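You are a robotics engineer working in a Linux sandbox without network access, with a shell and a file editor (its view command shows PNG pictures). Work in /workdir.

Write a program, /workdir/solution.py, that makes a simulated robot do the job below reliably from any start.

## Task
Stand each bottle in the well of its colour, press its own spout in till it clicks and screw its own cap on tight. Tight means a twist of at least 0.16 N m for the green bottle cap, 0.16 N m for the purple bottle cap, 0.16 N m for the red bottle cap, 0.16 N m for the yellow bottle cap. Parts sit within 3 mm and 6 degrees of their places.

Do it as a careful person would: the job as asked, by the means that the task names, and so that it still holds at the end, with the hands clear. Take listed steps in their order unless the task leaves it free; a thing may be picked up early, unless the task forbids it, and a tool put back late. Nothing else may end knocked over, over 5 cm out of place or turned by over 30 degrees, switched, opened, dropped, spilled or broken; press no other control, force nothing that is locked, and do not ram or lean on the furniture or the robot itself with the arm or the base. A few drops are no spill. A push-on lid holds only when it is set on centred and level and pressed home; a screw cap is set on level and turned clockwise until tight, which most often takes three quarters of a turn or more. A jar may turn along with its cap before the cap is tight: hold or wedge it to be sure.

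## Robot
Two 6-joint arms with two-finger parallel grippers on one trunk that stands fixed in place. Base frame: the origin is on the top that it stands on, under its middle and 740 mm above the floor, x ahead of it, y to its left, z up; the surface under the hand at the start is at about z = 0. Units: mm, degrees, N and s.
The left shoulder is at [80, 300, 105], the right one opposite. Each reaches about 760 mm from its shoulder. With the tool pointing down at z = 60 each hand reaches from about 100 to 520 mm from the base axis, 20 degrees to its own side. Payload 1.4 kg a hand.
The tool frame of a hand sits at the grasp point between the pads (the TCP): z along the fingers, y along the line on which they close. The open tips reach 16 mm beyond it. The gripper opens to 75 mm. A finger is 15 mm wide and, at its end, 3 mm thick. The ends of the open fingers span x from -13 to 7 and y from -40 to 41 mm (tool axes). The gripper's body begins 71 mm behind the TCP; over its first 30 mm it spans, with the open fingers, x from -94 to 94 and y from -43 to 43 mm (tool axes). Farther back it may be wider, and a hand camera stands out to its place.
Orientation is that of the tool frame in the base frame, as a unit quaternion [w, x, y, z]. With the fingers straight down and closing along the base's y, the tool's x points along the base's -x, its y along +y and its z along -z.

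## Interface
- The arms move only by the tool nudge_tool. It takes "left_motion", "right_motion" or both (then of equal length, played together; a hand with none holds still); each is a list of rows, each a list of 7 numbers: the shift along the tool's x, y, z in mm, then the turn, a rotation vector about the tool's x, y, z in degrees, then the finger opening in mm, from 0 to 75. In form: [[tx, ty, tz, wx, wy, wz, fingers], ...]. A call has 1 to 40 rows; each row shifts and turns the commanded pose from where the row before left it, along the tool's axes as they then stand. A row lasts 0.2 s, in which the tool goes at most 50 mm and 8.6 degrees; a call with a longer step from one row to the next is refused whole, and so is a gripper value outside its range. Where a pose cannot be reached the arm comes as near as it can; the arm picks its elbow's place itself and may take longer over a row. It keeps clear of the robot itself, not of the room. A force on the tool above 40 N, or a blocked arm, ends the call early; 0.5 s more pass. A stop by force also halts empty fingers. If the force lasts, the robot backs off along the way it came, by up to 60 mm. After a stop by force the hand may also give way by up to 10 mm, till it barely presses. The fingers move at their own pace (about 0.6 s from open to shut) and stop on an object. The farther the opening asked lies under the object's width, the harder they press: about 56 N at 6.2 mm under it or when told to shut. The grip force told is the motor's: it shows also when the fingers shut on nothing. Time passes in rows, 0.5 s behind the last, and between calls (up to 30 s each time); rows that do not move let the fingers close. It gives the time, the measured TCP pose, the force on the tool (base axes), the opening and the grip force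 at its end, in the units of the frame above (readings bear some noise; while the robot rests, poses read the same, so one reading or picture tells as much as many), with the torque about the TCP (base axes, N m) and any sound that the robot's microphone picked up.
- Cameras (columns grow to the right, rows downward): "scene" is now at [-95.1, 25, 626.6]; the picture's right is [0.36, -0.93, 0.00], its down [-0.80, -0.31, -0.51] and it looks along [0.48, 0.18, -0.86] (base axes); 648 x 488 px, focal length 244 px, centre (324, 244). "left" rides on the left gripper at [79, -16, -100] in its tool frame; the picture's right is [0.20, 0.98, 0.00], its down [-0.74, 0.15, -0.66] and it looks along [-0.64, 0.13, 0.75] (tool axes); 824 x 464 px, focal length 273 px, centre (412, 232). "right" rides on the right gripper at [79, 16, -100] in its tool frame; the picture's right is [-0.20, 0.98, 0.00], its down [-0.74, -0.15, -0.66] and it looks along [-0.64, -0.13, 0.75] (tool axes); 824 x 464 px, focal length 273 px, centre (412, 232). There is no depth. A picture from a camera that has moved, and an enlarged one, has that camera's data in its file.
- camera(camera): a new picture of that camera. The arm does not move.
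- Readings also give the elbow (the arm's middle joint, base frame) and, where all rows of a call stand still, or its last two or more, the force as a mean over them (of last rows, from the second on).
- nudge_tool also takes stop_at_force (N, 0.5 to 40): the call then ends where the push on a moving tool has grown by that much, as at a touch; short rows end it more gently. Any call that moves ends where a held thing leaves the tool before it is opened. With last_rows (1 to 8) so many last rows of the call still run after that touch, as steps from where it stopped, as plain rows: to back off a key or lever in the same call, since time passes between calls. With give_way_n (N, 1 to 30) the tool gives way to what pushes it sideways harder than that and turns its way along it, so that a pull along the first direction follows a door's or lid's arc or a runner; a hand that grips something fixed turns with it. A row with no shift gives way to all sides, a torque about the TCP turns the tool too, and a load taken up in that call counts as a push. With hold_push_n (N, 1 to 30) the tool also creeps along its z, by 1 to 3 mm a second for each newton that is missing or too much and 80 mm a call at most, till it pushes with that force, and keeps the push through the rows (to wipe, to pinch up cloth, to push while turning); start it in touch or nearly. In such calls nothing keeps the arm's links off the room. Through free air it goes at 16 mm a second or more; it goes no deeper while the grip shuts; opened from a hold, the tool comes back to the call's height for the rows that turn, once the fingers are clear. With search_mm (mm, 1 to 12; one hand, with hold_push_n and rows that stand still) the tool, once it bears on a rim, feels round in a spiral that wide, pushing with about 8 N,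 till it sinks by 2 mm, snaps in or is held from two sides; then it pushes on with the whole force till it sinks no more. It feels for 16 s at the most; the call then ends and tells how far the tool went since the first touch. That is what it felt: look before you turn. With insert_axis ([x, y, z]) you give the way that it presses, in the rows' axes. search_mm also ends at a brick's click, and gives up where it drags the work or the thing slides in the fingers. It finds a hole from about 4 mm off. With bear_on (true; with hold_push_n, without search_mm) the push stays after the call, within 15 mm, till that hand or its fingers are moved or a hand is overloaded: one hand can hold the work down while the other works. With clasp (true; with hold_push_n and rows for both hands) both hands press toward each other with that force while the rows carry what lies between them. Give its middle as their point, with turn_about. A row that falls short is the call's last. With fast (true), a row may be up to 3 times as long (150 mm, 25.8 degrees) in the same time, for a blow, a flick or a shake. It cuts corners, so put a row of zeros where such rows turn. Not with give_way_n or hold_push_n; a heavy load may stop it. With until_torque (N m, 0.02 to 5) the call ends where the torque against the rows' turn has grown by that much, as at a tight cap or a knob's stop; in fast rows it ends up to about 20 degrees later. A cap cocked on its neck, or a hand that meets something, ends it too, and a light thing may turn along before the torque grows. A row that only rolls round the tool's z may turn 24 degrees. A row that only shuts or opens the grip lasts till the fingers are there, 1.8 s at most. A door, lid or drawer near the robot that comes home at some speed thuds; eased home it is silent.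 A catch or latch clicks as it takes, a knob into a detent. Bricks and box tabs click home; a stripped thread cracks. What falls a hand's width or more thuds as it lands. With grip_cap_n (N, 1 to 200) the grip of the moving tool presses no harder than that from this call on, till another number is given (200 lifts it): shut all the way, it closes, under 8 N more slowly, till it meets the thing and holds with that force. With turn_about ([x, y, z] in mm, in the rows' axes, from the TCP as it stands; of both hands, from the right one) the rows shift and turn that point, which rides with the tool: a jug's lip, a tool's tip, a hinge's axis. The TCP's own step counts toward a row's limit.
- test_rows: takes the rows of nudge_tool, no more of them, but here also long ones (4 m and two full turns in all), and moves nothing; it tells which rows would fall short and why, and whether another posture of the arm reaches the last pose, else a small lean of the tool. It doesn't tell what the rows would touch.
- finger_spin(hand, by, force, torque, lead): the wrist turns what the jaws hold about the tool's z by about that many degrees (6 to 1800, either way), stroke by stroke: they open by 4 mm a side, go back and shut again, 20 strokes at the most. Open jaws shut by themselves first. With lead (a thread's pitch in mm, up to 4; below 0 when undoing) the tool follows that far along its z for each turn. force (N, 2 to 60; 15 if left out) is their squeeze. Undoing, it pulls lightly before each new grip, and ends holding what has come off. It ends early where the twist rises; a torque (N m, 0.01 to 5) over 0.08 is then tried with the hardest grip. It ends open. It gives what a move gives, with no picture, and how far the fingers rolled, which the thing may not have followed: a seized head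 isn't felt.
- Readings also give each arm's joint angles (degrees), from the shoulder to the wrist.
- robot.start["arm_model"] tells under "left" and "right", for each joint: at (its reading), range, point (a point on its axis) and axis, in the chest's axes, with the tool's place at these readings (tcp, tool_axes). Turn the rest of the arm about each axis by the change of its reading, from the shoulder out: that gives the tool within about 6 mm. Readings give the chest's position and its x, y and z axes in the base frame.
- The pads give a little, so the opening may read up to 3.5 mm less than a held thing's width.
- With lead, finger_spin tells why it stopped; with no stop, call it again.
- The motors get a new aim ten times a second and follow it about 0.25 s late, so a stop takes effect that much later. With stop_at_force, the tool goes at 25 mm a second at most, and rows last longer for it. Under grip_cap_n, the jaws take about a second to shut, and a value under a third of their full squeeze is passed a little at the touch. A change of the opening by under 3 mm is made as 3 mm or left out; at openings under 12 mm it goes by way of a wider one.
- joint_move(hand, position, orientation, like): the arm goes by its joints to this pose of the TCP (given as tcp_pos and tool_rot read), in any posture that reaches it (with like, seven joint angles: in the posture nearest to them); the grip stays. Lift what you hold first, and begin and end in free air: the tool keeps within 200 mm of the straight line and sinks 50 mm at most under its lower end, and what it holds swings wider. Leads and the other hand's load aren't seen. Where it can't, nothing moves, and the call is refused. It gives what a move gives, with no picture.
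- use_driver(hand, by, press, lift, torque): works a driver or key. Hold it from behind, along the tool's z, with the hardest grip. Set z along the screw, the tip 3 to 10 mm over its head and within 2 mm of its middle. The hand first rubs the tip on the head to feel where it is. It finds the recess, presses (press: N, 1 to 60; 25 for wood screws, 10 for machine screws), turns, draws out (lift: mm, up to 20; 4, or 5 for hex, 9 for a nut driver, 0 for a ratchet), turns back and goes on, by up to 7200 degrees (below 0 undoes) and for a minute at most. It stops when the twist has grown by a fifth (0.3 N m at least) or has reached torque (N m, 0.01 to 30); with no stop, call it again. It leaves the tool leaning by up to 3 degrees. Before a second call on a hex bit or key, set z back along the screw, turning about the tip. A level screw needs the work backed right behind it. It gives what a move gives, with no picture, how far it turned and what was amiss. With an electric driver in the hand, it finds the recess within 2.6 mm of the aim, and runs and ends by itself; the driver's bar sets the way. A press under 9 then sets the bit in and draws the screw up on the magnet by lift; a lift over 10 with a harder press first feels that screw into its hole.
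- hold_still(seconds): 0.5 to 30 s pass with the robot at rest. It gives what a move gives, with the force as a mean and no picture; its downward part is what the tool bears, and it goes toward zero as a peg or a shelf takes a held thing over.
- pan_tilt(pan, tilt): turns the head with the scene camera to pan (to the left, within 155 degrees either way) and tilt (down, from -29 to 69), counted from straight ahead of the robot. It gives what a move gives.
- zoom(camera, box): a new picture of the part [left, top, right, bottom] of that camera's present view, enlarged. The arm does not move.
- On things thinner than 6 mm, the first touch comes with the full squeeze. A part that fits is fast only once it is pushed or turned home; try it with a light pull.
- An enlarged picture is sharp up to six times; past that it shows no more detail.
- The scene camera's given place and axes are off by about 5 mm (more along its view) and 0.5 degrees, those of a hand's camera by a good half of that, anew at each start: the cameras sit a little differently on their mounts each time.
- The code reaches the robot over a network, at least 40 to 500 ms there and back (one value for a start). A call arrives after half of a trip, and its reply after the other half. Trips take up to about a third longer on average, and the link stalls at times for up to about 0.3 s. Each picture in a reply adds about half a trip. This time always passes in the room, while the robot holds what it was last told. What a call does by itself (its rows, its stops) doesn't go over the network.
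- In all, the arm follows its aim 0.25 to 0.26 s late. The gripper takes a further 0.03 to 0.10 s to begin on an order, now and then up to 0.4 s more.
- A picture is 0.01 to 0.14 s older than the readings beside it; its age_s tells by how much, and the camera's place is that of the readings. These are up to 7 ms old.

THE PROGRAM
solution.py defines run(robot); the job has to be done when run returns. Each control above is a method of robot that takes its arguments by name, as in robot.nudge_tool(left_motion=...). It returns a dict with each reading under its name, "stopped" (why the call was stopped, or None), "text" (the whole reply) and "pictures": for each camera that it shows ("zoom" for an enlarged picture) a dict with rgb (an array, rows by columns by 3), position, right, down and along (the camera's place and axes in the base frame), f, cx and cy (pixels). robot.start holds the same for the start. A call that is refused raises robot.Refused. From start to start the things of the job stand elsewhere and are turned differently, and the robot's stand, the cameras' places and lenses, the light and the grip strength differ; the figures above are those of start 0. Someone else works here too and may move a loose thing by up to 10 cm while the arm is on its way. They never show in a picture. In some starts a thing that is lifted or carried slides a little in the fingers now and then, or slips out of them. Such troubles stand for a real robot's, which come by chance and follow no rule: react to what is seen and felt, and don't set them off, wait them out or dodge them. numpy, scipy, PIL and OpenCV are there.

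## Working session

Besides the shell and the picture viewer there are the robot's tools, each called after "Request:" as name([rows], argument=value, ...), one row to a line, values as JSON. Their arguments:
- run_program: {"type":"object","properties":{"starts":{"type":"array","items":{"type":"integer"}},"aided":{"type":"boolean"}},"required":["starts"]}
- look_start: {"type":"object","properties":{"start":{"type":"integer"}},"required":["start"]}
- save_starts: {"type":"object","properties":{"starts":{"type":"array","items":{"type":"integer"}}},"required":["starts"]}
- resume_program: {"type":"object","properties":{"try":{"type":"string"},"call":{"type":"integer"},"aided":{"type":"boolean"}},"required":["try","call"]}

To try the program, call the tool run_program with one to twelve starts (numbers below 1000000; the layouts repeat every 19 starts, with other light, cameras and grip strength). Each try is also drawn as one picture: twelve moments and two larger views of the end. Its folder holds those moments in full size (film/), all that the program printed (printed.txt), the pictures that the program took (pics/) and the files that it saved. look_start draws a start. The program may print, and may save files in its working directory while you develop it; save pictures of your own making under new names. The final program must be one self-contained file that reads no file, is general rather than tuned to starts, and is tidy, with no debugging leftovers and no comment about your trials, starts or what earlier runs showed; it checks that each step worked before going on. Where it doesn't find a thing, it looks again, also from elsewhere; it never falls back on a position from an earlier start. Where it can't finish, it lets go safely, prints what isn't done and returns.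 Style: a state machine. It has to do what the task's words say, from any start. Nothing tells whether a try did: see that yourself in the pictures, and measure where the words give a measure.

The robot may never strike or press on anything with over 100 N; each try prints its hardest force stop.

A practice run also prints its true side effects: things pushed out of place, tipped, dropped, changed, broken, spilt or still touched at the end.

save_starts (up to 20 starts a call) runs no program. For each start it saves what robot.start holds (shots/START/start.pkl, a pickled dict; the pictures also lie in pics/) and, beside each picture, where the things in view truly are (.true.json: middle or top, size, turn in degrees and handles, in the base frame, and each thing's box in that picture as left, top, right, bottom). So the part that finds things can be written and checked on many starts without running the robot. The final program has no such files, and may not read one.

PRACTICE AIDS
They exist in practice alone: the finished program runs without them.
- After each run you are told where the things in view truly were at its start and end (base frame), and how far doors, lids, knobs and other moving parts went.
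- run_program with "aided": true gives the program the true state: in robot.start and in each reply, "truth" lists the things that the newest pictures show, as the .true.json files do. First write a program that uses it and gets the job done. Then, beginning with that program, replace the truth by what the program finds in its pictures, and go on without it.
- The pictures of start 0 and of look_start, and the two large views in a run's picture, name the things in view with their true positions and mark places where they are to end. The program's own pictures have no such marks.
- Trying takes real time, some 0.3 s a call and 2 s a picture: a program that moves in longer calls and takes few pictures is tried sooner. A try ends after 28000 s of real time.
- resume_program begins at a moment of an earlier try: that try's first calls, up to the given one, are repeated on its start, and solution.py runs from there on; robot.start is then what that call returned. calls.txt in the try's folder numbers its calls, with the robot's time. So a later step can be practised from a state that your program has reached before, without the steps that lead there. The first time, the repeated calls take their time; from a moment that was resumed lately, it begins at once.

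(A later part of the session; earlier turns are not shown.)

```bash
cd /workdir && cat src/70_job*
```

```text
# ---------------------------------------------------------------- the job

SCENE_DOUBT = np.diag([4, 4, 7, 0.5, 0.5, 0.5])**2
GRIPPED = np.array([2, 0.5, 2, 1, 1.5, 1])
SLID = np.array([4, 0.6, 4, 2, 8, 2])
SWINGS_IN_HAND = np.vstack([turn(Y, range(-60, 61, 20)), turn(Z, (-24, -12, 12, 24))])
PADS = np.array([1, 0, 8])                                      # where the fingers bear on a part
MOST_SLIDE = {'bottle': 33, 'spout': 17, 'cap': 17}             # slid farther, a part would have left the pads
PECKS = (0, -2.5, 2.5, 0, -4.5, 4.5, -1.5, 1.5, -6.5)           # a camera judges distance least well
PRESS_FORCES = (14, 19, 24, 29, 34)
FULL_GRIP = 200                 # N; as hard as the fingers can
LIGHT_GRIP = 4                  # N; lifted with this, a part tilts square instead of jamming on the table
TIP_GRIP = 10                   # N; a harder grip may squeeze a round part out of the fingertips
SCREW_GRIP = 30                 # N; with this the fingers slip before the thread can come to harm
SNUG, TIGHT = 0.09, 0.28        # N m beyond what a loose cap takes; the job asks for 0.16
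NEAR_SIGHT = 330.0              # beyond this the head's camera places a part better than a hand's
MOST_TROUBLES = 40


class Job:
    """A state machine: each state is a method that returns the next state."""

    def __init__(self, robot):
        self.robot = robot
        self.world = World()
        self.arms = [Arm(robot, side) for side in ('left', 'right')]
        self.planner = Planner(self.world, self.arms)
        self.head = camera_pose(robot.start['pictures']['scene'])
        self.head_mount = np.eye(4)                             # how far its camera is from that
        self.white = white_of(robot.start['pictures']['scene']['rgb'])
        self.move = None                                        # what a hand is busy with
        self.part = None                                        # to be examined, pressed or screwed
        self.spin = np.eye(4)                                   # how the held part is to be turned
        self.troubles = 0

    def run(self):
        state = self.fold
        while state:
            state = self.step(state)

    def step(self, state):
        try:
            return state()
        except Exception as trouble:
            print(f'{state.__name__}: {trouble}')
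            self.troubles += 1
            return self.recover if self.troubles < MOST_TROUBLES + 8 else self.report

    # ------------------------------------------------------------ looking and travelling

    def scene_view(self, picture):
        view = View(picture, self.white, camera_pose(picture) @ self.head_mount)
        for arm in self.arms:
            boxes = [apply(at, grid(*np.outer(half, [-1, 1]))) for at, half, _ in arm.solids(arm.q)]
            view.wipe(view.labels, [(boxes, DARK | PLAIN)], np.eye(4), 10)
        return view

    def scan(self):
        """Searches all that the head's camera sees, in nine enlarged parts."""
        width, height = self.robot.start['pictures']['scene']['rgb'].shape[1::-1]
        boxes = [[left, top, left + width // 3, top + height // 3 + 1]
                 for top in (0, height // 3, height - height // 3 - 1) for left in range(0, width, width // 3)]
        view = self.scene_view(stitch([self.robot.zoom(camera='scene', box=box)['pictures']['zoom'] for box in boxes]))
        first = self.world.rack.pose is None
        self.world.find_fixtures(view)
        if self.world.rack.pose is not None:
            if not first:
                view.pose = self.world.sight(view, SCENE_DOUBT).camera
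            self.world.update(view)
            if first:
                self.head_mount = inv(view.pose) @ self.world.sight(view, SCENE_DOUBT, np.inf, LEVEL).camera

    def lookouts(self, arm, points, count, least_dip=38):
        """Postures to look from; they keep above any bottle that may stand there unseen."""
        unseen = any(thing.kind == 'bottle' for thing in self.world.missing())
        return lookouts(self.planner.space(arm), points, NECK_TOP + 15 if unseen else 35, count, least_dip)

    def vantages(self):
        """Looks from one place after another: from the hands, past the arms, with the head turned."""
        for arm in self.planner.able:
            points = apply(self.world.rack.pose, grid([-420, -210, 0, 210, 420], [-190, 0, 190], [0]))
            nearer = points[points[:, Y] * arm.sign > -60]
            for point in sorted(nearer, key=lambda point: norm(point - arm.base[:3, 3])):
                postures = self.lookouts(arm, [point], 1500)
                if len(postures):
                    self.travel(arm, min(postures, key=lambda q: norm(q - arm.q)))
                    yield self.look(arm)
            self.park(arm)
        for arm in self.arms:
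            self.travel(arm, arm.first_q)
        yield self.scan()
        pan, pitch = self.robot.start['head pan, tilt']
        for arm, aside in zip(self.arms, (45, -45)):
            self.park(arm)
            self.robot.pan_tilt(pan=pan + aside, tilt=pitch)
            self.scan()
            self.robot.pan_tilt(pan=pan, tilt=pitch)
            yield

    def glance(self):
        """Checks with the head's camera that the loose parts are still where they were."""
        points = [thing.middle for thing in self.world.things()]
        view = self.scene_view(take_picture(self.robot, 'scene', self.head, points, 110))
        view.pose = self.world.sight(view, SCENE_DOUBT / 9).camera
        self.world.update(view)

    def look(self, arm, points=None, margin=0.0, doubted=None):
        """Takes a picture from the hand, and learns from it where the hand and the parts are."""
        arm.forget_posture()
        view = arm.view(points, margin)
        if all(part.held is None for part in self.world.parts.values()):
            self.world.update(view, doubted, NEAR_SIGHT)
        fit = self.world.sight(view, arm.camera_doubt(arm.q)[1], NEAR_SIGHT)
        arm.learn(fit)
        view.pose = fit.camera
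        return view

    def travel(self, arm, goal, load=None, gaps=(25, 14, 8, 3)):
        space = self.planner.space(arm, load=load, now=True)
        for gap in gaps:
            path = space.route(goal, arm.width if load else max(arm.width, arm.opening), gap)
            if path is not None:
                return arm.follow(path, 12.0 if load else 25.0)
        raise Trouble(f'the {arm.side} arm has no free way')

    def park(self, arm):
        arm.parking = self.planner.parking(arm)
        if not arm.parked:
            self.travel(arm, arm.parking)

    # ------------------------------------------------------------ states

    def fold(self):
        """Draws both arms back, out of the head camera's view."""
        for arm in self.arms:
            arm.follow([np.append(arm.q[0], FOLDED[1:]), arm.parking])
        return self.survey

    def survey(self):
        self.scan()
        return self.choose if all(thing.colour for thing in self.world.missing()) else self.search

    def search(self):
        self.move = None
        for thing in self.world.missing():
            thing.searches += bool(self.planner.able) or not thing.colour
        for _ in self.vantages():
            if not self.world.missing():
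                break
        return self.choose

    def choose(self):
        """Draws the arms back, looks over the table and decides what comes next."""
        self.move = None
        for arm in self.arms:
            self.park(arm)
        parts = self.world.due()
        if not parts or self.troubles >= MOST_TROUBLES:
            return self.report
        if self.world.rack.pose is None:
            return self.search if self.world.rack.searches < 2 else self.report
        self.glance()
        if any(not arm.calibrated and arm.calibrations < 2 for arm in self.arms):
            return self.calibrate
        if not self.planner.able:
            return self.report
        if any(thing.searches < (3 if thing in parts else 1) for thing in self.world.missing()):
            return self.search
        parts = [part for part in parts if part.pose is not None]
        for part in parts:
            if part.placed:
                part.tries += 1
                self.part = part
                return self.press if part.kind == 'spout' else self.screw
        for part in self.world.loose():
            if part.pending and not part.examined and not self.planner.any_picks(part):
                self.part = part
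                return self.examine
        self.move = self.planner.choose(parts)
        if not self.move:
            for part in parts:
                part.tries += 2
                for thing in (*self.world.in_the_way(part), part):
                    thing.forget()
                    thing.examined = False
            raise Trouble('no way to take the ' + ' or the '.join(part.name for part in parts))
        self.move.part.tries += 1
        return self.approach

    def calibrate(self):
        """Looks at the rack from several postures, to learn an arm's errors."""
        arm = min((arm for arm in self.arms if not arm.calibrated), key=lambda arm: arm.calibrations)
        arm.calibrations += 1
        rack = self.world.rack
        postures = self.lookouts(arm, apply(rack.pose, grid([-60, 0, 60], [0], [20])), 8000)
        learnt = 0
        for choice in np.array_split(postures, 10) if len(postures) >= 10 else ():
            best = max(choice[:30], key=lambda q: np.linalg.slogdet(arm.camera_doubt(q)[1])[1] * bool(learnt)
                       - norm(q - arm.q) / 100)
            self.travel(arm, best, gaps=(30, 20))
            if not arm.mount_known:
                arm.find_mount()
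            arm.forget_posture()
            view, doubt = arm.view(apply(rack.pose, rack.shape.pieces[0]), 60), arm.camera_doubt(arm.q)[1]
            first = likely_step(view, [thing for thing in self.world.things() if thing.kind != 'leaflet'], doubt)
            fit = Fit(view, [(rack, rack.pose, FIXED)], doubt, (6, 4, 3, 2, 1, 1), first)
            if arm.mount_known and fit.agreement[0] > 0.35:
                arm.learn(fit)
                learnt += 1
                view.pose = fit.camera
                self.world.update(view, within=NEAR_SIGHT)
                if learnt == 6:
                    arm.calibrated = True
                    return self.choose
        raise Trouble(f'the {arm.side} camera does not make out the rack')

    def examine(self):
        """Looks from close above at a part that seems impossible to take, in case it was misjudged."""
        part = self.part
        part.examined = True
        for least_dip in (65, 20):
            for arm in sorted(self.planner.able, key=lambda arm: norm(arm.base[:3, 3] - part.middle)):
                postures = self.lookouts(arm, [part.middle], 6000, least_dip)
                if len(postures):
                    cameras = (arm.tool(postures) @ arm.mount)[:, :3, 3]
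                    self.travel(arm, postures[norm(cameras - part.middle).argmin()])
                    self.look(arm, part.middle, 90, doubted=part)
                    return self.choose
        return self.choose

    def replan(self):
        """Plans the move again with what the hand has seen. Gives how far its tool turned, if it still works."""
        old = self.move
        self.move = None if old.part.pose is None else self.planner.revised(old)
        return self.move and norm(untwist(inv(old.tool) @ self.move.tool)[3:])

    def approach(self):
        """Goes above the part and looks at it, first from farther off."""
        arm, part = self.move.arm, self.move.part
        arm.grip(OPEN)
        far = np.vstack([arm.joints(raised(self.move.tool, np.array([90, 75, 60]), back)) for back in (0.5, 1, 1.5)])
        far = far[(self.planner.space(arm).gaps(far, OPEN) > 10) & (far[:, 2] > STRETCHED) & arm.sees(far, part.middle)]
        if not len(far):
            far = self.lookouts(arm, [part.middle], 12000, 20)
            far = far[np.argsort(norm((far - arm.joints(self.move.tool)) * JOINT_TRAVEL))]
        if len(far):
            self.travel(arm, far[0])
            self.look(arm, doubted=part)
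            if self.replan() is None:
                return self.choose
        for _ in range(3):
            arm.grip(self.move.opening)
            self.travel(arm, arm.joints(raised(self.move.tool, RISES[-1], 0.5)))
            self.look(arm, part.middle, part.shape.height / 2 + 35, doubted=part)
            turned = self.replan()
            if turned is None:
                return self.choose
            if turned < 8:
                return self.grasp
        raise Trouble(f'the {part.name} keeps moving')

    def grasp(self):
        arm, part, tool, hold = self.move.arm, self.move.part, self.move.tool, self.move.hold
        arm.grip(self.move.opening)
        for rise, tolerance in ((RISES[-1], 1.5), (RISES[-2], 0.8), (5, 1.0), (0, 1.0)):
            arm.slide(raised(tool, rise, 0.5))
            arm.settle(raised(tool, rise, 0.5), tolerance, 4)
        arm.grip(0, grip_cap_n=LIGHT_GRIP if hold.roll else FULL_GRIP)
        held = shift(*(inv(arm.pose) @ tool)[:3, 3] * [1, 0, 1]) @ hold.held
        if hold.roll:
            arm.slide(raised(tool, RISES[-2], 0.5))
            arm.grip(0, grip_cap_n=TIP_GRIP)
        if not -4 < arm.width - hold.width < 2.5:
            raise Trouble(f'the fingers closed to {arm.width} mm on the {part.name}')
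        part.held = held
        arm.slide(raised(tool, RISES[-1], 0.5))
        self.feel(arm, part, first=True)
        return self.carry

    def holding(self):
        return self.move.part.held is not None and self.move.arm.width > self.move.hold.width - 6

    def check_grip(self):
        if not self.holding():
            raise Trouble(f'the {self.move.part.name} has slipped out')

    def feel(self, arm, part, first=False):
        """Finds how the part sits in the fingers, taking it to have slid only if that shows clearly.

        Seen end on, its sides mirror the room, and its distance from the camera always shows only faintly.
        """
        self.check_grip()
        most = MOST_SLIDE[part.kind]
        view = arm.view(apply(arm.pose @ part.held, np.vstack(part.shape.pieces)), 0.7 * most)
        part.pose = arm.pose @ part.held
        view.labels = self.world.unhidden(view, part)
        view.pose = arm.mount
        line = apply(part.held, part.shape.middle) - arm.mount[:3, 3]
        line /= norm(line)
        side_on = abs(line @ part.held[:3, Z]) < 0.8
        fits = [Fit(view, [(part, part.held, GRIPPED)], reaches=(2, 1.5, 1, 0.6))]
        for along in range(7, 7 - most, -7) if side_on else ():
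            fits.append(Fit(view, [(part, part.held @ shift(z=along), SLID)], reaches=(5, 3, 2, 1, 0.6)))
        plain = max(fit.agreement[0] for fit in fits)
        if plain < (0.5 if part.kind == 'bottle' and side_on else 0.22):
            swung = [Fit(view, [(part, swing @ part.held @ shift(z=along), SLID)], reaches=(5, 3, 2, 1, 0.6))
                     for swing in SWINGS_IN_HAND for along in (0, -7, 7)]
            fits += [fit for fit in swung if fit.agreement[0] > max(0.45, plain + 0.2)]
        fits[1:] = [fit for fit in fits[1:] if norm(apply(fit.poses[0] @ inv(part.held), PADS) - PADS) < most]
        best = max(fits, key=lambda fit: fit.agreement[0] + 0.13 * (fit is fits[0]))
        if best.agreement[0] > 0.2:
            farther = line * (line @ apply(best.poses[0] - part.held, part.shape.middle))
            doubt = 0 if best is not fits[0] else 0.5 if first else 1
            part.held = shift(*-doubt * farther) @ best.poses[0]
        part.pose = arm.pose @ part.held

    def carry(self):
        move, arm, part = self.move, self.move.arm, self.move.part
        hold = Hold(move.hold.width, inv(part.held), move.hold.spins)
        goal, rise = self.world.seat(part), WAY_IN[part.kind] + 12
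        costs, openings = self.planner.seat_costs(arm, part, [hold])
        if move.goal is not None or move.troubles or np.isinf(costs.min()):
            move.goal, move.drop = self.planner.unloading(move, hold)
            goal, rise = shift(z=move.drop) @ move.goal, 25
            costs, openings = hold_costs(self.planner.space(arm), goal, [hold])
        self.spin = turn(Z, hold.spins[costs.argmin()])
        move.opening = openings.flat[costs.argmin()] or move.opening
        self.travel(arm, arm.joints(shift(z=rise) @ goal @ self.spin @ inv(part.held)), part)
        return self.fit if move.goal is None else self.lay_down

    def let_go(self):
        arm, part = self.move.arm, self.move.part
        self.check_grip()
        arm.relax()
        part.pose, part.held = arm.pose @ part.held, None
        arm.grip(self.move.opening)
        arm.lift()

    def lay_down(self):
        arm, part = self.move.arm, self.move.part
        self.feel(arm, part)
        tool = shift(z=self.move.drop) @ self.move.goal @ self.spin @ inv(part.held)
        if self.planner.space(arm).gaps(arm.joints(tool[None]), arm.width)[0] < -2:
            raise Trouble(f'the {part.name} has slid too far to be laid down here')
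        for rise in (6, -1):
            arm.slide(shift(z=rise) @ tool)
            arm.settle(shift(z=rise) @ tool, 1.2, 3)
        self.let_go()
        part.pose = self.move.goal @ self.spin
        self.look(arm, doubted=part)
        return self.choose

    def over_seat(self, rise, ahead=0.0, aside=0.0):
        """The tool's pose with the held part above its place; `ahead` is along the camera's view."""
        part = self.move.part
        pose = shift(z=rise) @ self.world.seat(part) @ self.spin @ inv(part.held)
        across = pose[:3, Y] * [1, 1, 0]
        offset = np.multiply.outer(ahead, np.cross(across, [0, 0, 1])) + np.multiply.outer(aside, across)
        return shift(*offset.T) @ pose

    def lower(self, ahead):
        """Lowers the held part, with a wiggle wherever it is held up. Says whether it got home."""
        arm, home = self.move.arm, HOME[self.move.part.kind]

        def height():
            return (arm.pose - self.over_seat(0))[Z, 3]

        for _ in range(7):
            goal = max(height() - 12, -5)
            arm.slide(self.over_seat(goal, ahead), 3)
            before = height()
            print('  in', ahead, goal, (arm.pose - self.over_seat(0))[:3, 3].round(1), arm.reply[arm.side + '_force'])
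            if before > goal + 4 and before > home:
                angle, size = np.arange(30) * np.pi / 3.5, 6 * np.sin(np.linspace(0.3, 3.1, 30))
                path = self.over_seat(before - 4, ahead + size * np.sin(angle), size * np.cos(angle))
                arm.move(arm.joints(path) + arm.bias + arm.lead_for(arm.q, [0, 0, -0.7]))
                print('  wiggled', (arm.pose - self.over_seat(0))[:3, 3].round(1), arm.reply[arm.side + '_force'])
            if height() <= 4 or height() > max(before - 2.5, goal + 4):
                break
        return height() <= home

    def fit(self):
        """Sets the held part in its place, trying a little nearer and farther if need be."""
        arm, part = self.move.arm, self.move.part
        hover = WAY_IN[part.kind] + 4
        for each in self.arms:
            each.heard = ''
        for attempt, ahead in enumerate(PECKS):
            for rise in (hover + 6, hover) if attempt % 3 == 0 else ():
                arm.slide(self.over_seat(rise))
                arm.settle(self.over_seat(rise), 1.5, 3)
                self.look(arm)
                if rise > hover:
                    self.feel(arm, part)
            arm.slide(self.over_seat(hover, ahead))
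            arm.settle(self.over_seat(hover, ahead), 0.6, 4)
            if self.lower(ahead):
                break
        else:
            raise Trouble(f'the {part.name} does not go in')
        arm.slide(self.over_seat(-6, ahead), 3)
        print('  home', (arm.pose - self.over_seat(0))[:3, 3].round(1), arm.reply[arm.side + '_force'])
        self.let_go()
        self.world.place(part, self.spin)
        if self.inspect(arm, part) > 6 and part.kind == 'bottle':
            part.forget()
            raise Trouble(f'the {part.name} is not down in its well')
        self.part, part.done = part, part.kind == 'bottle'
        return {'bottle': self.choose, 'spout': self.press, 'cap': self.screw}[part.kind]

    def inspect(self, arm, part):
        """Checks that a part is at its place, and gives its height above where it is to end."""
        view = self.look(arm, part.middle, 70)
        view.labels = self.world.unhidden(view, part)
        fit = Fit(view, [(part, part.pose, ON_BOTTLE)], reaches=(6, 4, 2, 1, 0.6))
        met, bare = probe_shares(view, view.labels, part, fit.poses[0])
        height = (fit.poses[0] - self.world.seat(part))[Z, 3] + RESTS_AT[part.kind] - ENDS_AT[part.kind]
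        print('  inspect', part.name, round(met, 2), round(bare, 2), round(fit.agreement[0], 2), round(height, 1))
        if met < 0.2 < bare or fit.agreement[0] < 0.15 and bare > 0.3:
            part.forget()
            raise Trouble(f'the {part.name} is not at its place')
        return height

    def come_over(self, move):
        """Brings the hand over a part that sits at its place, and gives the tool's pose on it."""
        if not move:
            raise Trouble(f'the {self.part.name} is out of reach from above')
        self.move, arm, part = move, move.arm, move.part
        on_part = inv(part.pose) @ move.tool
        self.park(self.planner.other(arm))
        arm.grip(move.opening)
        self.travel(arm, arm.joints(shift(z=22) @ move.tool))
        self.look(arm)
        self.inspect(arm, part)
        return part.pose @ on_part

    def press(self):
        """Presses on the spout's flange with the fingertips, harder each time, till it clicks."""
        tool = self.come_over(self.planner.pressing(self.part))
        arm, spout = self.move.arm, self.part
        for rise in (16, 4):
            arm.slide(shift(z=rise) @ tool)
            arm.settle(shift(z=rise) @ tool, 0.7)
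        arm.slide(shift(z=-2) @ tool, 3)
        q = arm.q
        for force in PRESS_FORCES:
            if not arm.command(arm.rows_through([q + arm.lead_for(q, [0, 0, -force])] * 3, 12)) or 'snap' in arm.heard:
                break
        print('  press', force, arm.reply[arm.side + '_mean force'], (arm.pose - tool)[:3, 3])
        arm.relax()
        arm.lift()
        spout.done = any('snap' in each.heard for each in self.arms)
        self.inspect(arm, spout)
        if not spout.done:
            raise Trouble(f'the {spout.name} did not click')
        return self.choose

    def screw(self):
        """Turns the cap in strokes; once it feels snug, in small steps until the twist shows it tight."""
        tool = self.come_over(self.planner.screwing(self.part))
        arm, cap, stroke = self.move.arm, self.part, self.move.stroke
        arm.slide(tool)
        arm.settle(tool, 1, 3)
        on_cap, bias, twists = inv(cap.pose) @ tool, arm.bias, [0.05]

        def angle_now():
            return np.degrees(np.arctan2(*(inv(cap.pose) @ arm.pose @ inv(on_cap))[X, [Y, X]]))

        def swing(end, sink, opening, **options):
            start = (angle_now() + 90) % 360 - 90
            angles = np.concatenate([np.linspace(start, end, int(abs(end - start) / 7) + 2), [end] * 3])
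            tools = cap.pose @ turn(Z, -angles) @ shift(z=-sink) @ on_cap
            return arm.command(arm.joints(tools) + bias, opening, **options)

        snug, twist_felt, turned = False, 0.0, 0
        while turned < 1800 and twist_felt < TIGHT:
            sink = min(PITCH * turned / 360, RESTS_AT['cap'] - ENDS_AT['cap'] - 2)
            swing(0, sink, self.move.opening)
            arm.grip(0, grip_cap_n=SCREW_GRIP)
            if arm.width < self.move.hold.width - 5:
                cap.forget()
                raise Trouble(f'the fingers missed the {cap.name}')
            loose = np.clip(np.median(twists), 0.03, 0.1)
            for angle in range(5, min(stroke, 60) + 1, 5) if snug else ():
                if not swing(angle, sink + 3, 0):
                    raise Trouble(f'the turning of the {cap.name} was stopped')
                twist_felt = arm.twist_about(cap.middle) - loose
                print('  step', angle, round(twist_felt, 2))
                if twist_felt >= TIGHT:
                    break
            else:
                snug = not swing(stroke, sink + 3, 0, until_torque=0.2)
                if not snug:
                    twists.append(arm.twist_about(cap.middle))
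                    snug = twists[-1] - loose > SNUG
            turned += stroke
            print('  twist', turned, round(angle_now()), round(twists[-1], 2), arm.width, snug)
            arm.grip(self.move.opening)
        arm.lift()
        cap.pose = self.world.seat(cap) @ shift(z=-5)
        height = self.inspect(arm, cap)
        if twist_felt < TIGHT or height > 3:
            raise Trouble(f'the {cap.name} is not home: {height:.0f} mm high, {twist_felt:.2f} N m')
        cap.done = True
        return self.choose

    def recover(self):
        """After a step that went wrong: lifts the hand clear. What it still holds is laid down, or else put back."""
        if not self.move:
            return self.choose
        move, arm, part = self.move, self.move.arm, self.move.part
        move.troubles += 1
        self.planner.failed.append(move)
        if self.holding() and move.troubles < 3:
            if move.troubles == 1:
                arm.lift()
            else:
                move.goal = None
            return self.carry
        if self.holding() and move.troubles < 5:
            self.travel(arm, arm.joints(raised(move.tool, RISES[-1], 0.5)), part if move.troubles == 3 else None)
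            arm.slide(move.tool)
        if part.held is not None:
            part.forget()
        self.move = None
        arm.grip(min(max(arm.width + 8, move.opening), OPEN))
        arm.lift()
        self.look(arm)
        return self.choose

    def report(self):
        left = [part.name for part in self.world.parts.values() if not part.done]
        print('Not done: ' + ', '.join(left) if left else 'All bottles are in their wells, spouts in and caps tight.')


def run(robot):
    Job(robot).run()
```

```bash
cd /workdir && cat src/60_planner.py
```

```text
# ---------------------------------------------------------------- planning

FAR = 40.0                      # clearances are not told apart beyond this
OWN_GAP = 10.0                  # the robot keeps this far from itself
INWARD = 97.0                   # swung farther in, an arm is shut in behind the head's mast
JOINT_TRAVEL = np.array([6, 5, 4, 3, 2.5, 1.2])                 # rough mm for each degree


def hand_spheres(sign, opening):
    """Spheres (x, y, z, radius) that cover a hand, in the tool's frame."""
    spheres = []
    for z in (14.6, 10, 4, -4, -14, -26, -40, -56):
        radius = np.interp(z, (-56, -15, 16), (13, 5, 1.3))
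        edge = -4.3 - 0.907 * (16 - z) if z > -50 else -98
        spheres += [[x, side * (opening / 2 + radius), z, radius] for side in (1, -1)
                    for x in np.linspace(edge + 1.3 * radius, 7 - radius, 3 + (z < -20))]
    spheres += [[x, y, -76, 14] for x in (-84, -58, -32, -5) for y in (-38, 0, 38)]
    spheres += [[x, -sign * y, -107, 12] for x, y in ((10, 6), (35, 10), (60, 14))]
    camera = shift(87, -sign * 17, -109) @ turn(Z, -11.5 * sign) @ turn(Y, -41)
    spheres += [[*corner, 6.5] for corner in apply(camera, grid(*[[-7, 7]] * 3))]
    return np.array(spheres + [[-44, 0, -108, 36], [-44, 0, -160, 40]])


LINK_SPHERES = (np.array([[0, 0, 160, 45], [0, 0, 210, 50], [0, 0, 264, 62]]),
                np.array([[60, 0, 55, 42], [125, 0, 60, 38], [185, 0, 60, 38]]),
                np.array([[0, 0, 0, 45], [74, 0, 50, 40]]))


def robot_solids():
    """The head's mast with its foot, and the stands of the arms."""
    leaning = shift(z=100) @ turn(Y, -12)
    solids = [solid(50, 50, 0, 62, 50), solid(32, 32, 0, 700, 32), solid(20, 20, 0, 600, 20, leaning)]
    for y in (300, -300):
        solids += [solid(42, 105, 0, 22, 0, shift(60, y)), solid(60, 60, 0, 140, 60, shift(65, y))]
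    return solids


def skin(shape):
    """Points all over a part, as spheres without size."""
    points = [apply(at, prism(half[0], half[1], corner, -half[2] * share, half[2] * share)[3::6])
              for at, half, corner in shape.solids for share in ((1, 0.33) if half[2] > 15 else (1,))]
    return np.insert(np.vstack(points), 3, 0, 1)


class Space:
    """The room that one arm has to move in, with a part in its hand or not."""

    def __init__(self, world, arm, other_arm, changes=None, load=None):
        """`changes` gives other poses for some things, or None to leave them out."""
        self.arm, self.load = arm, load
        self.solids = [(at, np.add(half, OWN_GAP), corner + OWN_GAP) for at, half, corner in robot_solids() + other_arm]
        for thing, pose in {**world.obstacles(), **(changes or {})}.items():
            if pose is not None and thing.held is None:
                self.solids += [(pose @ at, half, corner) for at, half, corner in thing.shape.solids]
        if world.rack.pose is not None:
            self.solids.append(solid(2000, 200, 0, 2000, 0, world.rack.pose @ shift(y=-WALL - 200)))

    def distances(self, centres, radii):
        """From each sphere to the nearest solid."""
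        points, radii = centres.reshape(-1, 3), np.broadcast_to(radii, centres.shape[:-1]).ravel()
        gaps = np.full(len(points), FAR)
        low, high = (points - radii[:, None] - FAR).T.copy(), (points + radii[:, None] + FAR).T.copy()
        for at, half, corner in self.solids:
            extent = np.abs(at[:3, :3]) @ half
            near = np.flatnonzero(low[Z] < at[Z, 3] + extent[Z])
            for axis in (X, Y):
                near = near[(low[axis, near] < at[axis, 3] + extent[axis])
                            & (high[axis, near] > at[axis, 3] - extent[axis])]
            if len(near):
                over = np.abs((points[near] - at[:3, 3]) @ at[:3, :3]) - half
                flat = over[:, :2] + corner
                aside = norm(np.maximum(flat, 0)) + np.minimum(flat.max(1), 0) - corner
                outside = np.hypot(np.maximum(aside, 0), np.maximum(over[:, Z], 0))
                inside = np.minimum(np.maximum(aside, over[:, Z]), 0)
                gaps[near] = np.minimum(gaps[near], outside + inside - radii[near])
        return gaps.reshape(centres.shape[:-1])

    def clearances(self, q, opening):
        """For each posture, the gap to the things and the robot itself, and the gap to the table."""
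        frames = self.arm.frames(q)
        hand = hand_spheres(self.arm.sign, opening)
        if self.load is not None:
            points = skin(self.load.shape)
            hand = np.vstack([hand, np.column_stack([apply(self.load.held, points[:, :3]), points[:, 3]])])
        spheres = (*LINK_SPHERES, hand)
        centres = np.concatenate([apply(frame, group[:, :3]) for frame, group in zip(frames, spheres)], 1)
        radii = np.vstack(spheres)[:, 3]
        beside = apply(inv(frames[0]) @ frames[3], hand[:, :3])
        beside[..., Z] -= np.clip(beside[..., Z], 0, 264)
        own = (norm(beside) - hand[:, 3] - 45 - OWN_GAP).min(1)
        return np.minimum(self.distances(centres, radii).min(1), own), (centres[..., Z] - radii).min(1)

    def gaps(self, q, opening):
        """For each posture, the least gap; far below 0 where it isn't allowed at all."""
        gaps = np.full(len(q), -99.0)
        allowed = joint_reserve(q) > -1
        if self.load is not None and self.load.kind == 'bottle':
            allowed[allowed] = tilt(self.arm.tool(q[allowed]) @ self.load.held) < max(16, tilt(self.load.pose) + 5)
        if allowed.any():
            gaps[allowed] = np.minimum(*self.clearances(q[allowed], opening))
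        return gaps

    def route(self, goal, opening, gap):
        """Joint-space corners of a free way to the goal, or None. Near its ends the gap may be less."""
        ends = np.array([np.clip(self.arm.q, LOWEST, HIGHEST), goal])
        end_gaps, end_places = self.gaps(ends, opening), self.arm.tool(ends)[:, :3, 3]
        if end_gaps[1] < 0:
            return None

        def free(q):
            away = norm(self.arm.tool(q)[:, None, :3, 3] - end_places)
            return self.gaps(q, opening) >= np.minimum(gap, (end_gaps - 1 + 0.15 * away).min(1))

        def joined(a, b):
            return free(np.linspace(a, b, int(norm((b - a) * JOINT_TRAVEL) / 10) + 3)).all()

        if joined(*ends):
            return ends[1:]
        for count in (60, 150, 300):
            shares = np.clip(RNG.uniform(-0.3, 1.3, (12 * count, 1)), 0, 1)
            spread = RNG.uniform(0.1, 1, shares.shape) * [14, 18, 22, 28, 22, 30] * (count / 60)**0.4
            nodes = ends[0] + shares * (ends[1] - ends[0])
            nodes[::4, 1:5] = FOLDED[1:5]
            nodes += spread * (RNG.normal(size=spread.shape) - [0, 0.4, 0, 0, 0, 0])
            nodes = np.vstack([ends, nodes[free(nodes)][:count]])
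            lengths = norm((nodes[:, None] - nodes) * JOINT_TRAVEL) + 25
            checked = set()
            for _ in range(2 * count):
                distance, before = dijkstra(lengths, indices=0, return_predecessors=True)
                if np.isinf(distance[1]):
                    break
                way = [1]
                while way[0]:
                    way.insert(0, before[way[0]])
                for a, b in zip(way, way[1:]):
                    if (a, b) not in checked and not joined(nodes[a], nodes[b]):
                        lengths[a, b] = lengths[b, a] = np.inf
                        break
                    checked.add((a, b))
                else:
                    return nodes[way[1:]]
        return None


class Hold:
    """A way to hold a part: the tool's pose in the part's frame, at each spin that comes to the same.

    The hand may come to it rolled; the part then tilts into the hold as the fingers close.
    The span is what the open fingers have to pass, if that is more than the width they close on.
    """

    def __init__(self, width, tool, spins, cost=0.0, skew_cost=1 / 8, roll=0.0, span=None):
        self.width, self.span, self.spins, self.roll = width, span or width, spins, roll
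        self.cost, self.skew_cost = cost, skew_cost
        self.held, self.tools = inv(tool), turn(Z, spins) @ tool @ turn(Z, roll)


def pinch(height, depth, lean, across=1.0):
    """The fingers close on a part's axis at a height, `depth` along them. A lean above 0 puts the camera low."""
    return shift(z=height) @ turn(Y, 180 - lean) @ shift(-across, 0, -depth)


def end_pinches(length, depth, across=1.0):
    return [shift(z=length / 2) @ turn(X, way) @ shift(-across, 0, -depth) for way in (90, -90)]


ANY_SPIN, SQUARE_SPINS = np.arange(0, 360, 15), np.arange(0, 360, 90)
# Rolled to one side, the camera clears the table with the hand nearly level, which reaches farthest.
FAR_REACHES = ((82, 70, 0), (82, 77, 0), (85, 80.6, 0),
               (85, 84.3, 18), (85, 84.3, -18), (85, 86.8, 25), (85, 86.8, -25))
FLAT_LEANS = np.array([-155, -150, -145, -140, -130, 130, 140, 145, 150, 155])

# Holds with which a part can be fitted, and further ones that serve only to lay it elsewhere.
HOLDS = {
    'bottle': [Hold(36, pinch(57, 0, lean, -2), SQUARE_SPINS, abs(lean - 25) / 30) for lean in range(-90, 91, 10)]
    + [Hold(36, pinch(50, 6, lean), SQUARE_SPINS, 4.5) for lean in range(-90, 91, 10) if abs(lean) > 20],
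    'spout': [Hold(20.4, pinch(15.5, 10, lean), ANY_SPIN, abs(lean - 65) / 25) for lean in range(0, 121, 10)]
    + [Hold(20.4, pinch(max(15.5, 9.2 - 0.14 * lean), 10, lean), ANY_SPIN, 2.5 + abs(lean + 55) / 20)
       for lean in range(-70, 0, 10)],
    'cap': [Hold(32, pinch(height, 5, lean), ANY_SPIN, cost + min(abs(lean - 60), 45 + abs(lean + 55)) / 30, skew_cost)
            for height, cost, skew_cost in ((29, 0, 1 / 2), (24, 0.3, 1 / 6)) for lean in range(-120, 121, 10)]}
SPARE_HOLDS = {
    'bottle': [Hold(21.5, turn(Z, spin) @ pinch(height, depth, lean), SQUARE_SPINS, cost, roll=roll)
               for height, lean, roll in FAR_REACHES for depth, cost in ((10, 4), (12, 5.5), (14, 8.5), (16, 14))
               for spin in range(0, 90, 6)]
    + [Hold(21.5, turn(Z, spin) @ pinch(81, 9, lean), SQUARE_SPINS, 3 + abs(lean - 30) / 40)
       for lean in range(10, 91, 10) for spin in range(0, 90, 15)]
    + [Hold(36, pinch(height, depth, lean), SQUARE_SPINS, 5) for height, depth in ((15, 8), (35, 8), (58, 12))
       for lean in range(-165, 166, 15) if abs(lean) > 10],
    'spout': [Hold(20.4, pinch(14.5, depth, lean), ANY_SPIN, depth / 4)
              for lean in (*FLAT_LEANS, *(FLAT_LEANS + 180), -115, -95, -80) for depth in (11, 15)]
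    + [Hold(10, pinch(21.5, 15, lean), ANY_SPIN, 4) for lean in range(-30, 31, 15)]
    + [Hold(13.5, pinch(4, 12, lean), ANY_SPIN, 5, span=20.4) for lean in range(-150, 151, 15) if abs(lean) > 50]
    + [Hold(32, tool, ANY_SPIN, 5) for depth in (10, 14) for tool in end_pinches(32, depth)],
    'cap': [Hold(32, pinch(height, depth, lean), ANY_SPIN, depth - 8) for lean in (*FLAT_LEANS, *(FLAT_LEANS + 180))
            for height, depth in ((3, 14), (7, 11), (22, 11), (37, 11), (41, 14))]
    + [Hold(44, turn(Z, spin) @ tool, ANY_SPIN, 3 + depth / 6 + across / 5, depth / 100)
       for depth, across in ((5, 1), (12, 1), (18, 1), (16, 7), (22, 7), (16, 11), (22, 11))
       for tool in end_pinches(44, depth, across) for spin in (0, 5, 10)]}
PRESS_HOLDS = [Hold(0, pinch(18.8, 16, lean, 3), ANY_SPIN, abs(lean - 10) / 5) for lean in range(5, 36, 5)]
SCREW_HOLDS = [Hold(32, pinch(28, 4, lean), ANY_SPIN, abs(lean - 15) / 10) for lean in range(10, 41, 5)]
RISES = np.array([0, 8, 20, 35])
SKEWS = np.array([0, -12, 12, -24, 24])                         # a part turns square as the fingers close


def hold_costs(space, poses, holds, rises=RISES, back=0.5, spares=(14, 7), most_roll=35):
    """What each hold costs at each spin, for a part at these poses, and the opening to come with."""
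    tools = poses[..., None, None, :, :] @ np.array([hold.tools for hold in holds])
    roll = np.degrees(np.arcsin(np.minimum(np.abs(tools[..., Z, Y]), 1)))
    q = np.full(roll.shape + (len(rises), 6), np.nan)
    level = (roll < most_roll) & (tools[..., Z, Z] < 0.3)
    q[level] = space.arm.joints(raised(tools[level][:, None], rises, back))
    reserve = joint_reserve(q).min(-1)
    widths = np.array([[hold.span] for hold in holds]) + 0 * roll
    costs, openings = np.full(roll.shape, np.inf), np.zeros(roll.shape)
    for width in np.unique(widths):
        for spare in spares:
            rest = (widths == width) & (reserve > 0.5) & (costs > 3)
            if rest.any():
                gap, table = (gaps.reshape(-1, len(rises)).min(1)
                              for gaps in space.clearances(q[rest].reshape(-1, 6), width + spare))
                cost = np.where((gap > 0) & (table > 0.5), 12 / spare + 8 * np.exp(-np.abs(gap) / 4), np.inf)
                openings[rest] = np.where(cost < costs[rest], width + spare, openings[rest])
                costs[rest] = np.minimum(cost, costs[rest])
    swing, yaw, wring = (q[..., 0, joint] for joint in (0, 4, 5))
    strain = (yaw / 70)**2 + (wring / 130)**2 + np.maximum(STRETCHED + 3 - q[..., 2].min(-1), 0) / 3
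    strain += np.clip(-space.arm.sign * swing - INWARD, 0, 15)
    return costs + 3 * np.exp(-np.maximum(reserve, 0) / 4) + roll / 8 + np.nan_to_num(strain), openings


def lookouts(space, points, height, count, least_dip):
    """Free postures, all above a height, in which the hand's camera looks down on one of the points."""
    around = turn(Z, RNG.uniform(0, 360, count)) @ turn(X, 90 + RNG.uniform(least_dip, 90, count))
    around = around @ turn(Z, RNG.uniform(0, 360, count))
    aside = turn(X, RNG.uniform(-28, -10, count)) @ turn(Y, RNG.uniform(-20, 20, count))
    cameras = shift(*RNG.choice(points, count).T) @ around @ shift(z=-RNG.uniform(150, 330, count)) @ aside
    q = space.arm.joints(cameras @ inv(space.arm.mount))
    q = q[(joint_reserve(q) > 3) & (space.arm.sign * q[:, 0] > -INWARD)]
    return q[(np.transpose(space.clearances(q, OPEN)) > (35, height)).all(1)] if len(q) else q


class Move:
    """A part's way in one hand: how it is taken, and where it is set down."""

    def __init__(self, cost, part, arm, hold, tool, opening):
        self.cost, self.part, self.arm, self.hold, self.tool, self.opening = cost, part, arm, hold, tool, opening
        self.goal = None                                        # None stands for the part's own place
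        self.drop = 0                                           # how far above its goal it is let go
        self.troubles = 0


def cheapest(moves):
    return min((move for move in moves if move and move.cost < np.inf), key=lambda move: move.cost, default=None)


class Planner:
    """Chooses what to move next, with which arm and hold."""

    def __init__(self, world, arms):
        self.world, self.arms = world, arms
        self.failed = []                                        # moves that did not work out

    @property
    def able(self):
        return [arm for arm in self.arms if arm.calibrated]

    def other(self, arm):
        return self.arms[1 - self.arms.index(arm)]

    def space(self, arm, changes=None, load=None, now=False):
        """The arm's room, with the other arm where it is now or else parked."""
        other = self.other(arm)
        return Space(self.world, arm, other.solids(other.q if now else other.parking), changes, load)

    def parking(self, arm):
        """The folded posture farthest out that leaves enough room."""
        return arm.parkings[np.minimum(self.space(arm).gaps(arm.parkings, OPEN), 15).argmax()]

    def filled_rack(self):
        return {bottle: self.world.seat(bottle) for bottle in self.world.of_kind('bottle') if not bottle.placed}

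    def picks(self, arm, part, holds, changes=None, skews=SKEWS[:1], like=None):
        """The best way to take the part with each of the holds; one like a given move is preferred."""
        changes = changes or {}
        poses = shift(*part.middle) @ turn(Z, skews) @ shift(*-part.middle) @ part.pose
        costs, openings = hold_costs(self.space(arm, {**changes, part: None}), poses[:1], holds)
        if len(skews) > 1:
            more = hold_costs(self.space(arm, changes), poses[1:], holds, spares=(16, 24))
            askew = np.outer(np.abs(skews[1:]), [hold.skew_cost for hold in holds])[..., None]
            costs, openings = np.vstack([costs, more[0] + askew]), np.vstack([openings, more[1]])
        tools = poses[:, None, None] @ np.array([hold.tools for hold in holds])
        for move in self.failed:
            if move.part is part and move.arm is arm:
                apart = tools - move.tool
                costs += 3 * (norm(apart[..., :3, :3]).max(-1) < 0.3) * (norm(apart[..., :3, 3]) < 15)
        if like:
            costs += np.minimum(8 * norm((tools - like.tool)[..., :3, :3]).max(-1), 2)
        moves = []
        for i, hold in enumerate(holds):
            skew, spin = np.unravel_index(costs[:, i].argmin(), costs[:, i].shape)
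            best = skew, i, spin
            moves.append(Move(costs[best] + hold.cost, part, arm, hold, tools[best], openings[best]))
        return moves

    def any_picks(self, part, changes=None):
        """Ways to take the part at all, the best first."""
        moves = []
        for holds, skews in ((HOLDS[part.kind], SKEWS[:1]), (HOLDS[part.kind] + SPARE_HOLDS[part.kind], SKEWS)):
            if not moves or moves[0].cost > 6:
                moves = sorted((move for arm in self.able for move in self.picks(arm, part, holds, changes, skews)
                                if move.cost < np.inf), key=lambda move: move.cost)
        return moves

    def seat_costs(self, arm, part, holds, changes=None):
        """What it costs to fit the part with each hold at each spin, and the opening to leave with.

        It costs more where another bottle hides the place from the hand's camera.
        """
        changes, seat = {**(changes or {}), part: None}, self.world.seat(part)
        rises = np.linspace(0, WAY_IN[part.kind] + 12, 5)
        costs, openings = hold_costs(self.space(arm, changes), seat, holds, rises, 0)
        mouth = shift(z=WAY_IN[part.kind]) @ seat
        cameras = mouth @ np.array([hold.tools for hold in holds]) @ arm.mount
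        sight_lines = np.linspace(cameras[..., :3, 3], mouth[:3, 3], 9)[1:-2]
        around = self.space(arm, {**changes, self.world.parts['bottle', part.colour]: None, self.world.rack: None})
        return costs + 4 * (around.distances(sight_lines, 6).min(0) < 0), openings

    def direct(self, part, like=None):
        """The best move that brings the part straight to its place."""
        if self.world.in_the_way(part):
            return None
        holds, moves = HOLDS[part.kind], []
        for arm in [like.arm] if like else self.able:
            seat_costs = self.seat_costs(arm, part, holds)[0].min(1)
            holds_left = [hold for hold, cost in zip(holds, seat_costs) if cost < np.inf]
            if holds_left:
                picks = self.picks(arm, part, holds_left, skews=SKEWS[:3], like=like)
                for move, cost in zip(picks, seat_costs[seat_costs < np.inf]):
                    move.cost += cost
                    moves.append(move)
        return cheapest(moves)

    def spots(self, part):
        """Free poses on the table to lay a part down in, each with the cost of fitting it from there."""
        places = self.world.rack.pose @ shift(*RNG.uniform((-280, -200), (280, 200), (1200, 2)).T)
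        changes = {part: None}
        room = self.space(self.arms[0], changes).distances(places[:, :3, 3] + [0, 0, 15], 45)
        poses = places[np.argsort(-np.minimum(room, 20), kind='stable')[:min(400, (room > 0).sum())]]
        unusual = 0.6 * (tilt(part.pose) > 45) if part.kind == 'bottle' else 0.15
        rests = RNG.choice(part.shape.rests[:2], len(poses), p=(1 - unusual, unusual))
        poses = poses @ turn(Z, RNG.choice(ANY_SPIN, len(poses))) @ rests
        changes = {**self.filled_rack(), part: None}
        costs = 25 + norm(poses[:, :2, 3] - self.world.rack.pose[:2, 3] / 2) / 30
        for arm in self.able:
            holds = HOLDS[part.kind]
            seat_costs = self.seat_costs(arm, part, holds, changes)[0].min(1) + [hold.cost for hold in holds]
            best = [i for i in np.argsort(seat_costs)[:10] if seat_costs[i] < np.inf]
            if best:
                picks, _ = hold_costs(self.space(arm, changes), poses, [holds[i] for i in best],
                                      spares=(14,), most_roll=10)
                costs = np.minimum(costs, (picks.min(2) + seat_costs[best]).min(1))
        return poses, costs + 2 * (part.kind == 'spout') * (tilt(poses) < 1)

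    def best_spot(self, arm, part, hold, spots):
        poses, costs = spots
        laying, _ = hold_costs(self.space(arm, {part: None}), poses, [hold], spares=(10,), most_roll=27)
        costs = costs + laying.min((1, 2))
        return costs.min(), poses[costs.argmin()]

    def unloading(self, move, hold):
        """Where to lay down a part as it is truly held, and from how high: as planned, else elsewhere."""
        choices = [] if move.goal is None else [(move.goal[None], np.zeros(1))]
        choices.append(self.spots(move.part))
        for drop in range(0, 16, 3):
            for poses, costs in choices:
                cost, pose = self.best_spot(move.arm, move.part, hold, (shift(z=drop) @ poses, costs))
                if cost < np.inf:
                    return shift(z=-drop) @ pose, drop
        raise Trouble(f'the {move.part.name} cannot be laid down as it is held')

    def staged(self, part):
        """The best move that lays the part down where it is easier to take."""
        moves = self.any_picks(part)
        moves = moves[:6] + moves[6::max(1, len(moves) // 8)]
        spots = moves and self.spots(part)
        for move in moves:
            cost, move.goal = self.best_spot(move.arm, part, move.hold, spots)
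            move.cost += cost
        return cheapest(moves)

    def revised(self, old):
        """The move planned again, for the same hand, with its part where it is now."""
        if old.goal is None:
            return self.direct(old.part, old)
        move = cheapest(self.picks(old.arm, old.part, [old.hold], skews=SKEWS, like=old))
        if move and move.cost < 14:
            move.goal = old.goal
        else:
            move = self.staged(old.part)
        return move if move and move.arm is old.arm else None

    def hopeful(self, part):
        """A move for a part that seems just out of reach, if it were nearer. The hand's look will tell."""
        if self.any_picks(part):
            return None
        pose = part.pose
        way = min(((arm.base - pose)[:2, 3] for arm in self.able), key=norm)
        part.pose = shift(*12 * way / norm(way)) @ pose
        move, part.pose = self.staged(part), pose
        return move

    def pressing(self, spout):
        """The best way to come down on a spout's flange from above."""
        moves = []
        for arm in self.able:
            costs, _ = hold_costs(self.space(arm, {spout: None}), spout.pose, PRESS_HOLDS, RISES[:3], 0, (13,))
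            for hold, row in zip(PRESS_HOLDS, costs):
                moves.append(Move(row.min() + hold.cost + arm.parked, spout, arm, hold,
                                  spout.pose @ hold.tools[row.argmin()], 13))
        return cheapest(moves)

    def screwing(self, cap):
        """The best way to turn a cap in strokes; the move's tool is at the start of one."""
        moves = []
        for arm in self.able:
            costs, _ = hold_costs(self.space(arm, {cap: None}), cap.pose, SCREW_HOLDS, np.array([-10, 6, 22]), 0, (12,))
            for steps in (2, 3, 4, 6, 8, 10, 12):
                worst = np.max([np.roll(costs, step, 1) for step in range(steps + 1)], 0)
                for hold, row in zip(SCREW_HOLDS, worst):
                    moves.append(Move(row.min() + hold.cost + arm.parked + 24 / steps, cap, arm, hold,
                                      cap.pose @ hold.tools[row.argmin()], 44))
                    moves[-1].stroke = steps * ANY_SPIN[1]
        return cheapest(moves)

    def hemmed_in(self, part):
        """Whether the part will be much harder to take once the bottles stand in the rack."""
        later = cheapest(self.any_picks(part, self.filled_rack()))
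        if later and later.cost < 7:
            return False
        now = cheapest(self.any_picks(part))
        return now and (not later or later.cost > now.cost + 2)

    def blockers(self, part):
        """The loose parts that keep the hands from this one, the nearest first."""
        distances = {other: norm((other.middle - part.middle)[:2]) for other in self.world.loose() if other is not part}
        near = [other for other in sorted(distances, key=distances.get) if distances[other] < 110 and other.tries < 3]
        return near if not self.any_picks(part) and self.any_picks(part, dict.fromkeys(near)) else []

    def choose(self, parts):
        """The next move toward fitting one of these parts, or None."""
        for part in self.world.loose() if parts[0].kind == 'bottle' else ():
            if part.kind != 'bottle' and part.pending and self.hemmed_in(part) and (move := self.staged(part)):
                return move
        move = cheapest(self.direct(part) for part in parts)
        if move and move.cost < 13:
            return move
        for part in parts:
            staged = None if self.world.in_the_way(part) else self.staged(part)
            if staged and (not move or part is move.part and staged.cost < move.cost):
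                return staged
        if move:
            return move
        others = [other for part in parts for other in self.world.in_the_way(part) if other.pending]
        others += [other for part in parts + others for other in self.blockers(part)]
        clearing = next(filter(None, map(self.staged, others)), None)
        return clearing or next(filter(None, map(self.hopeful, parts)), None)
```

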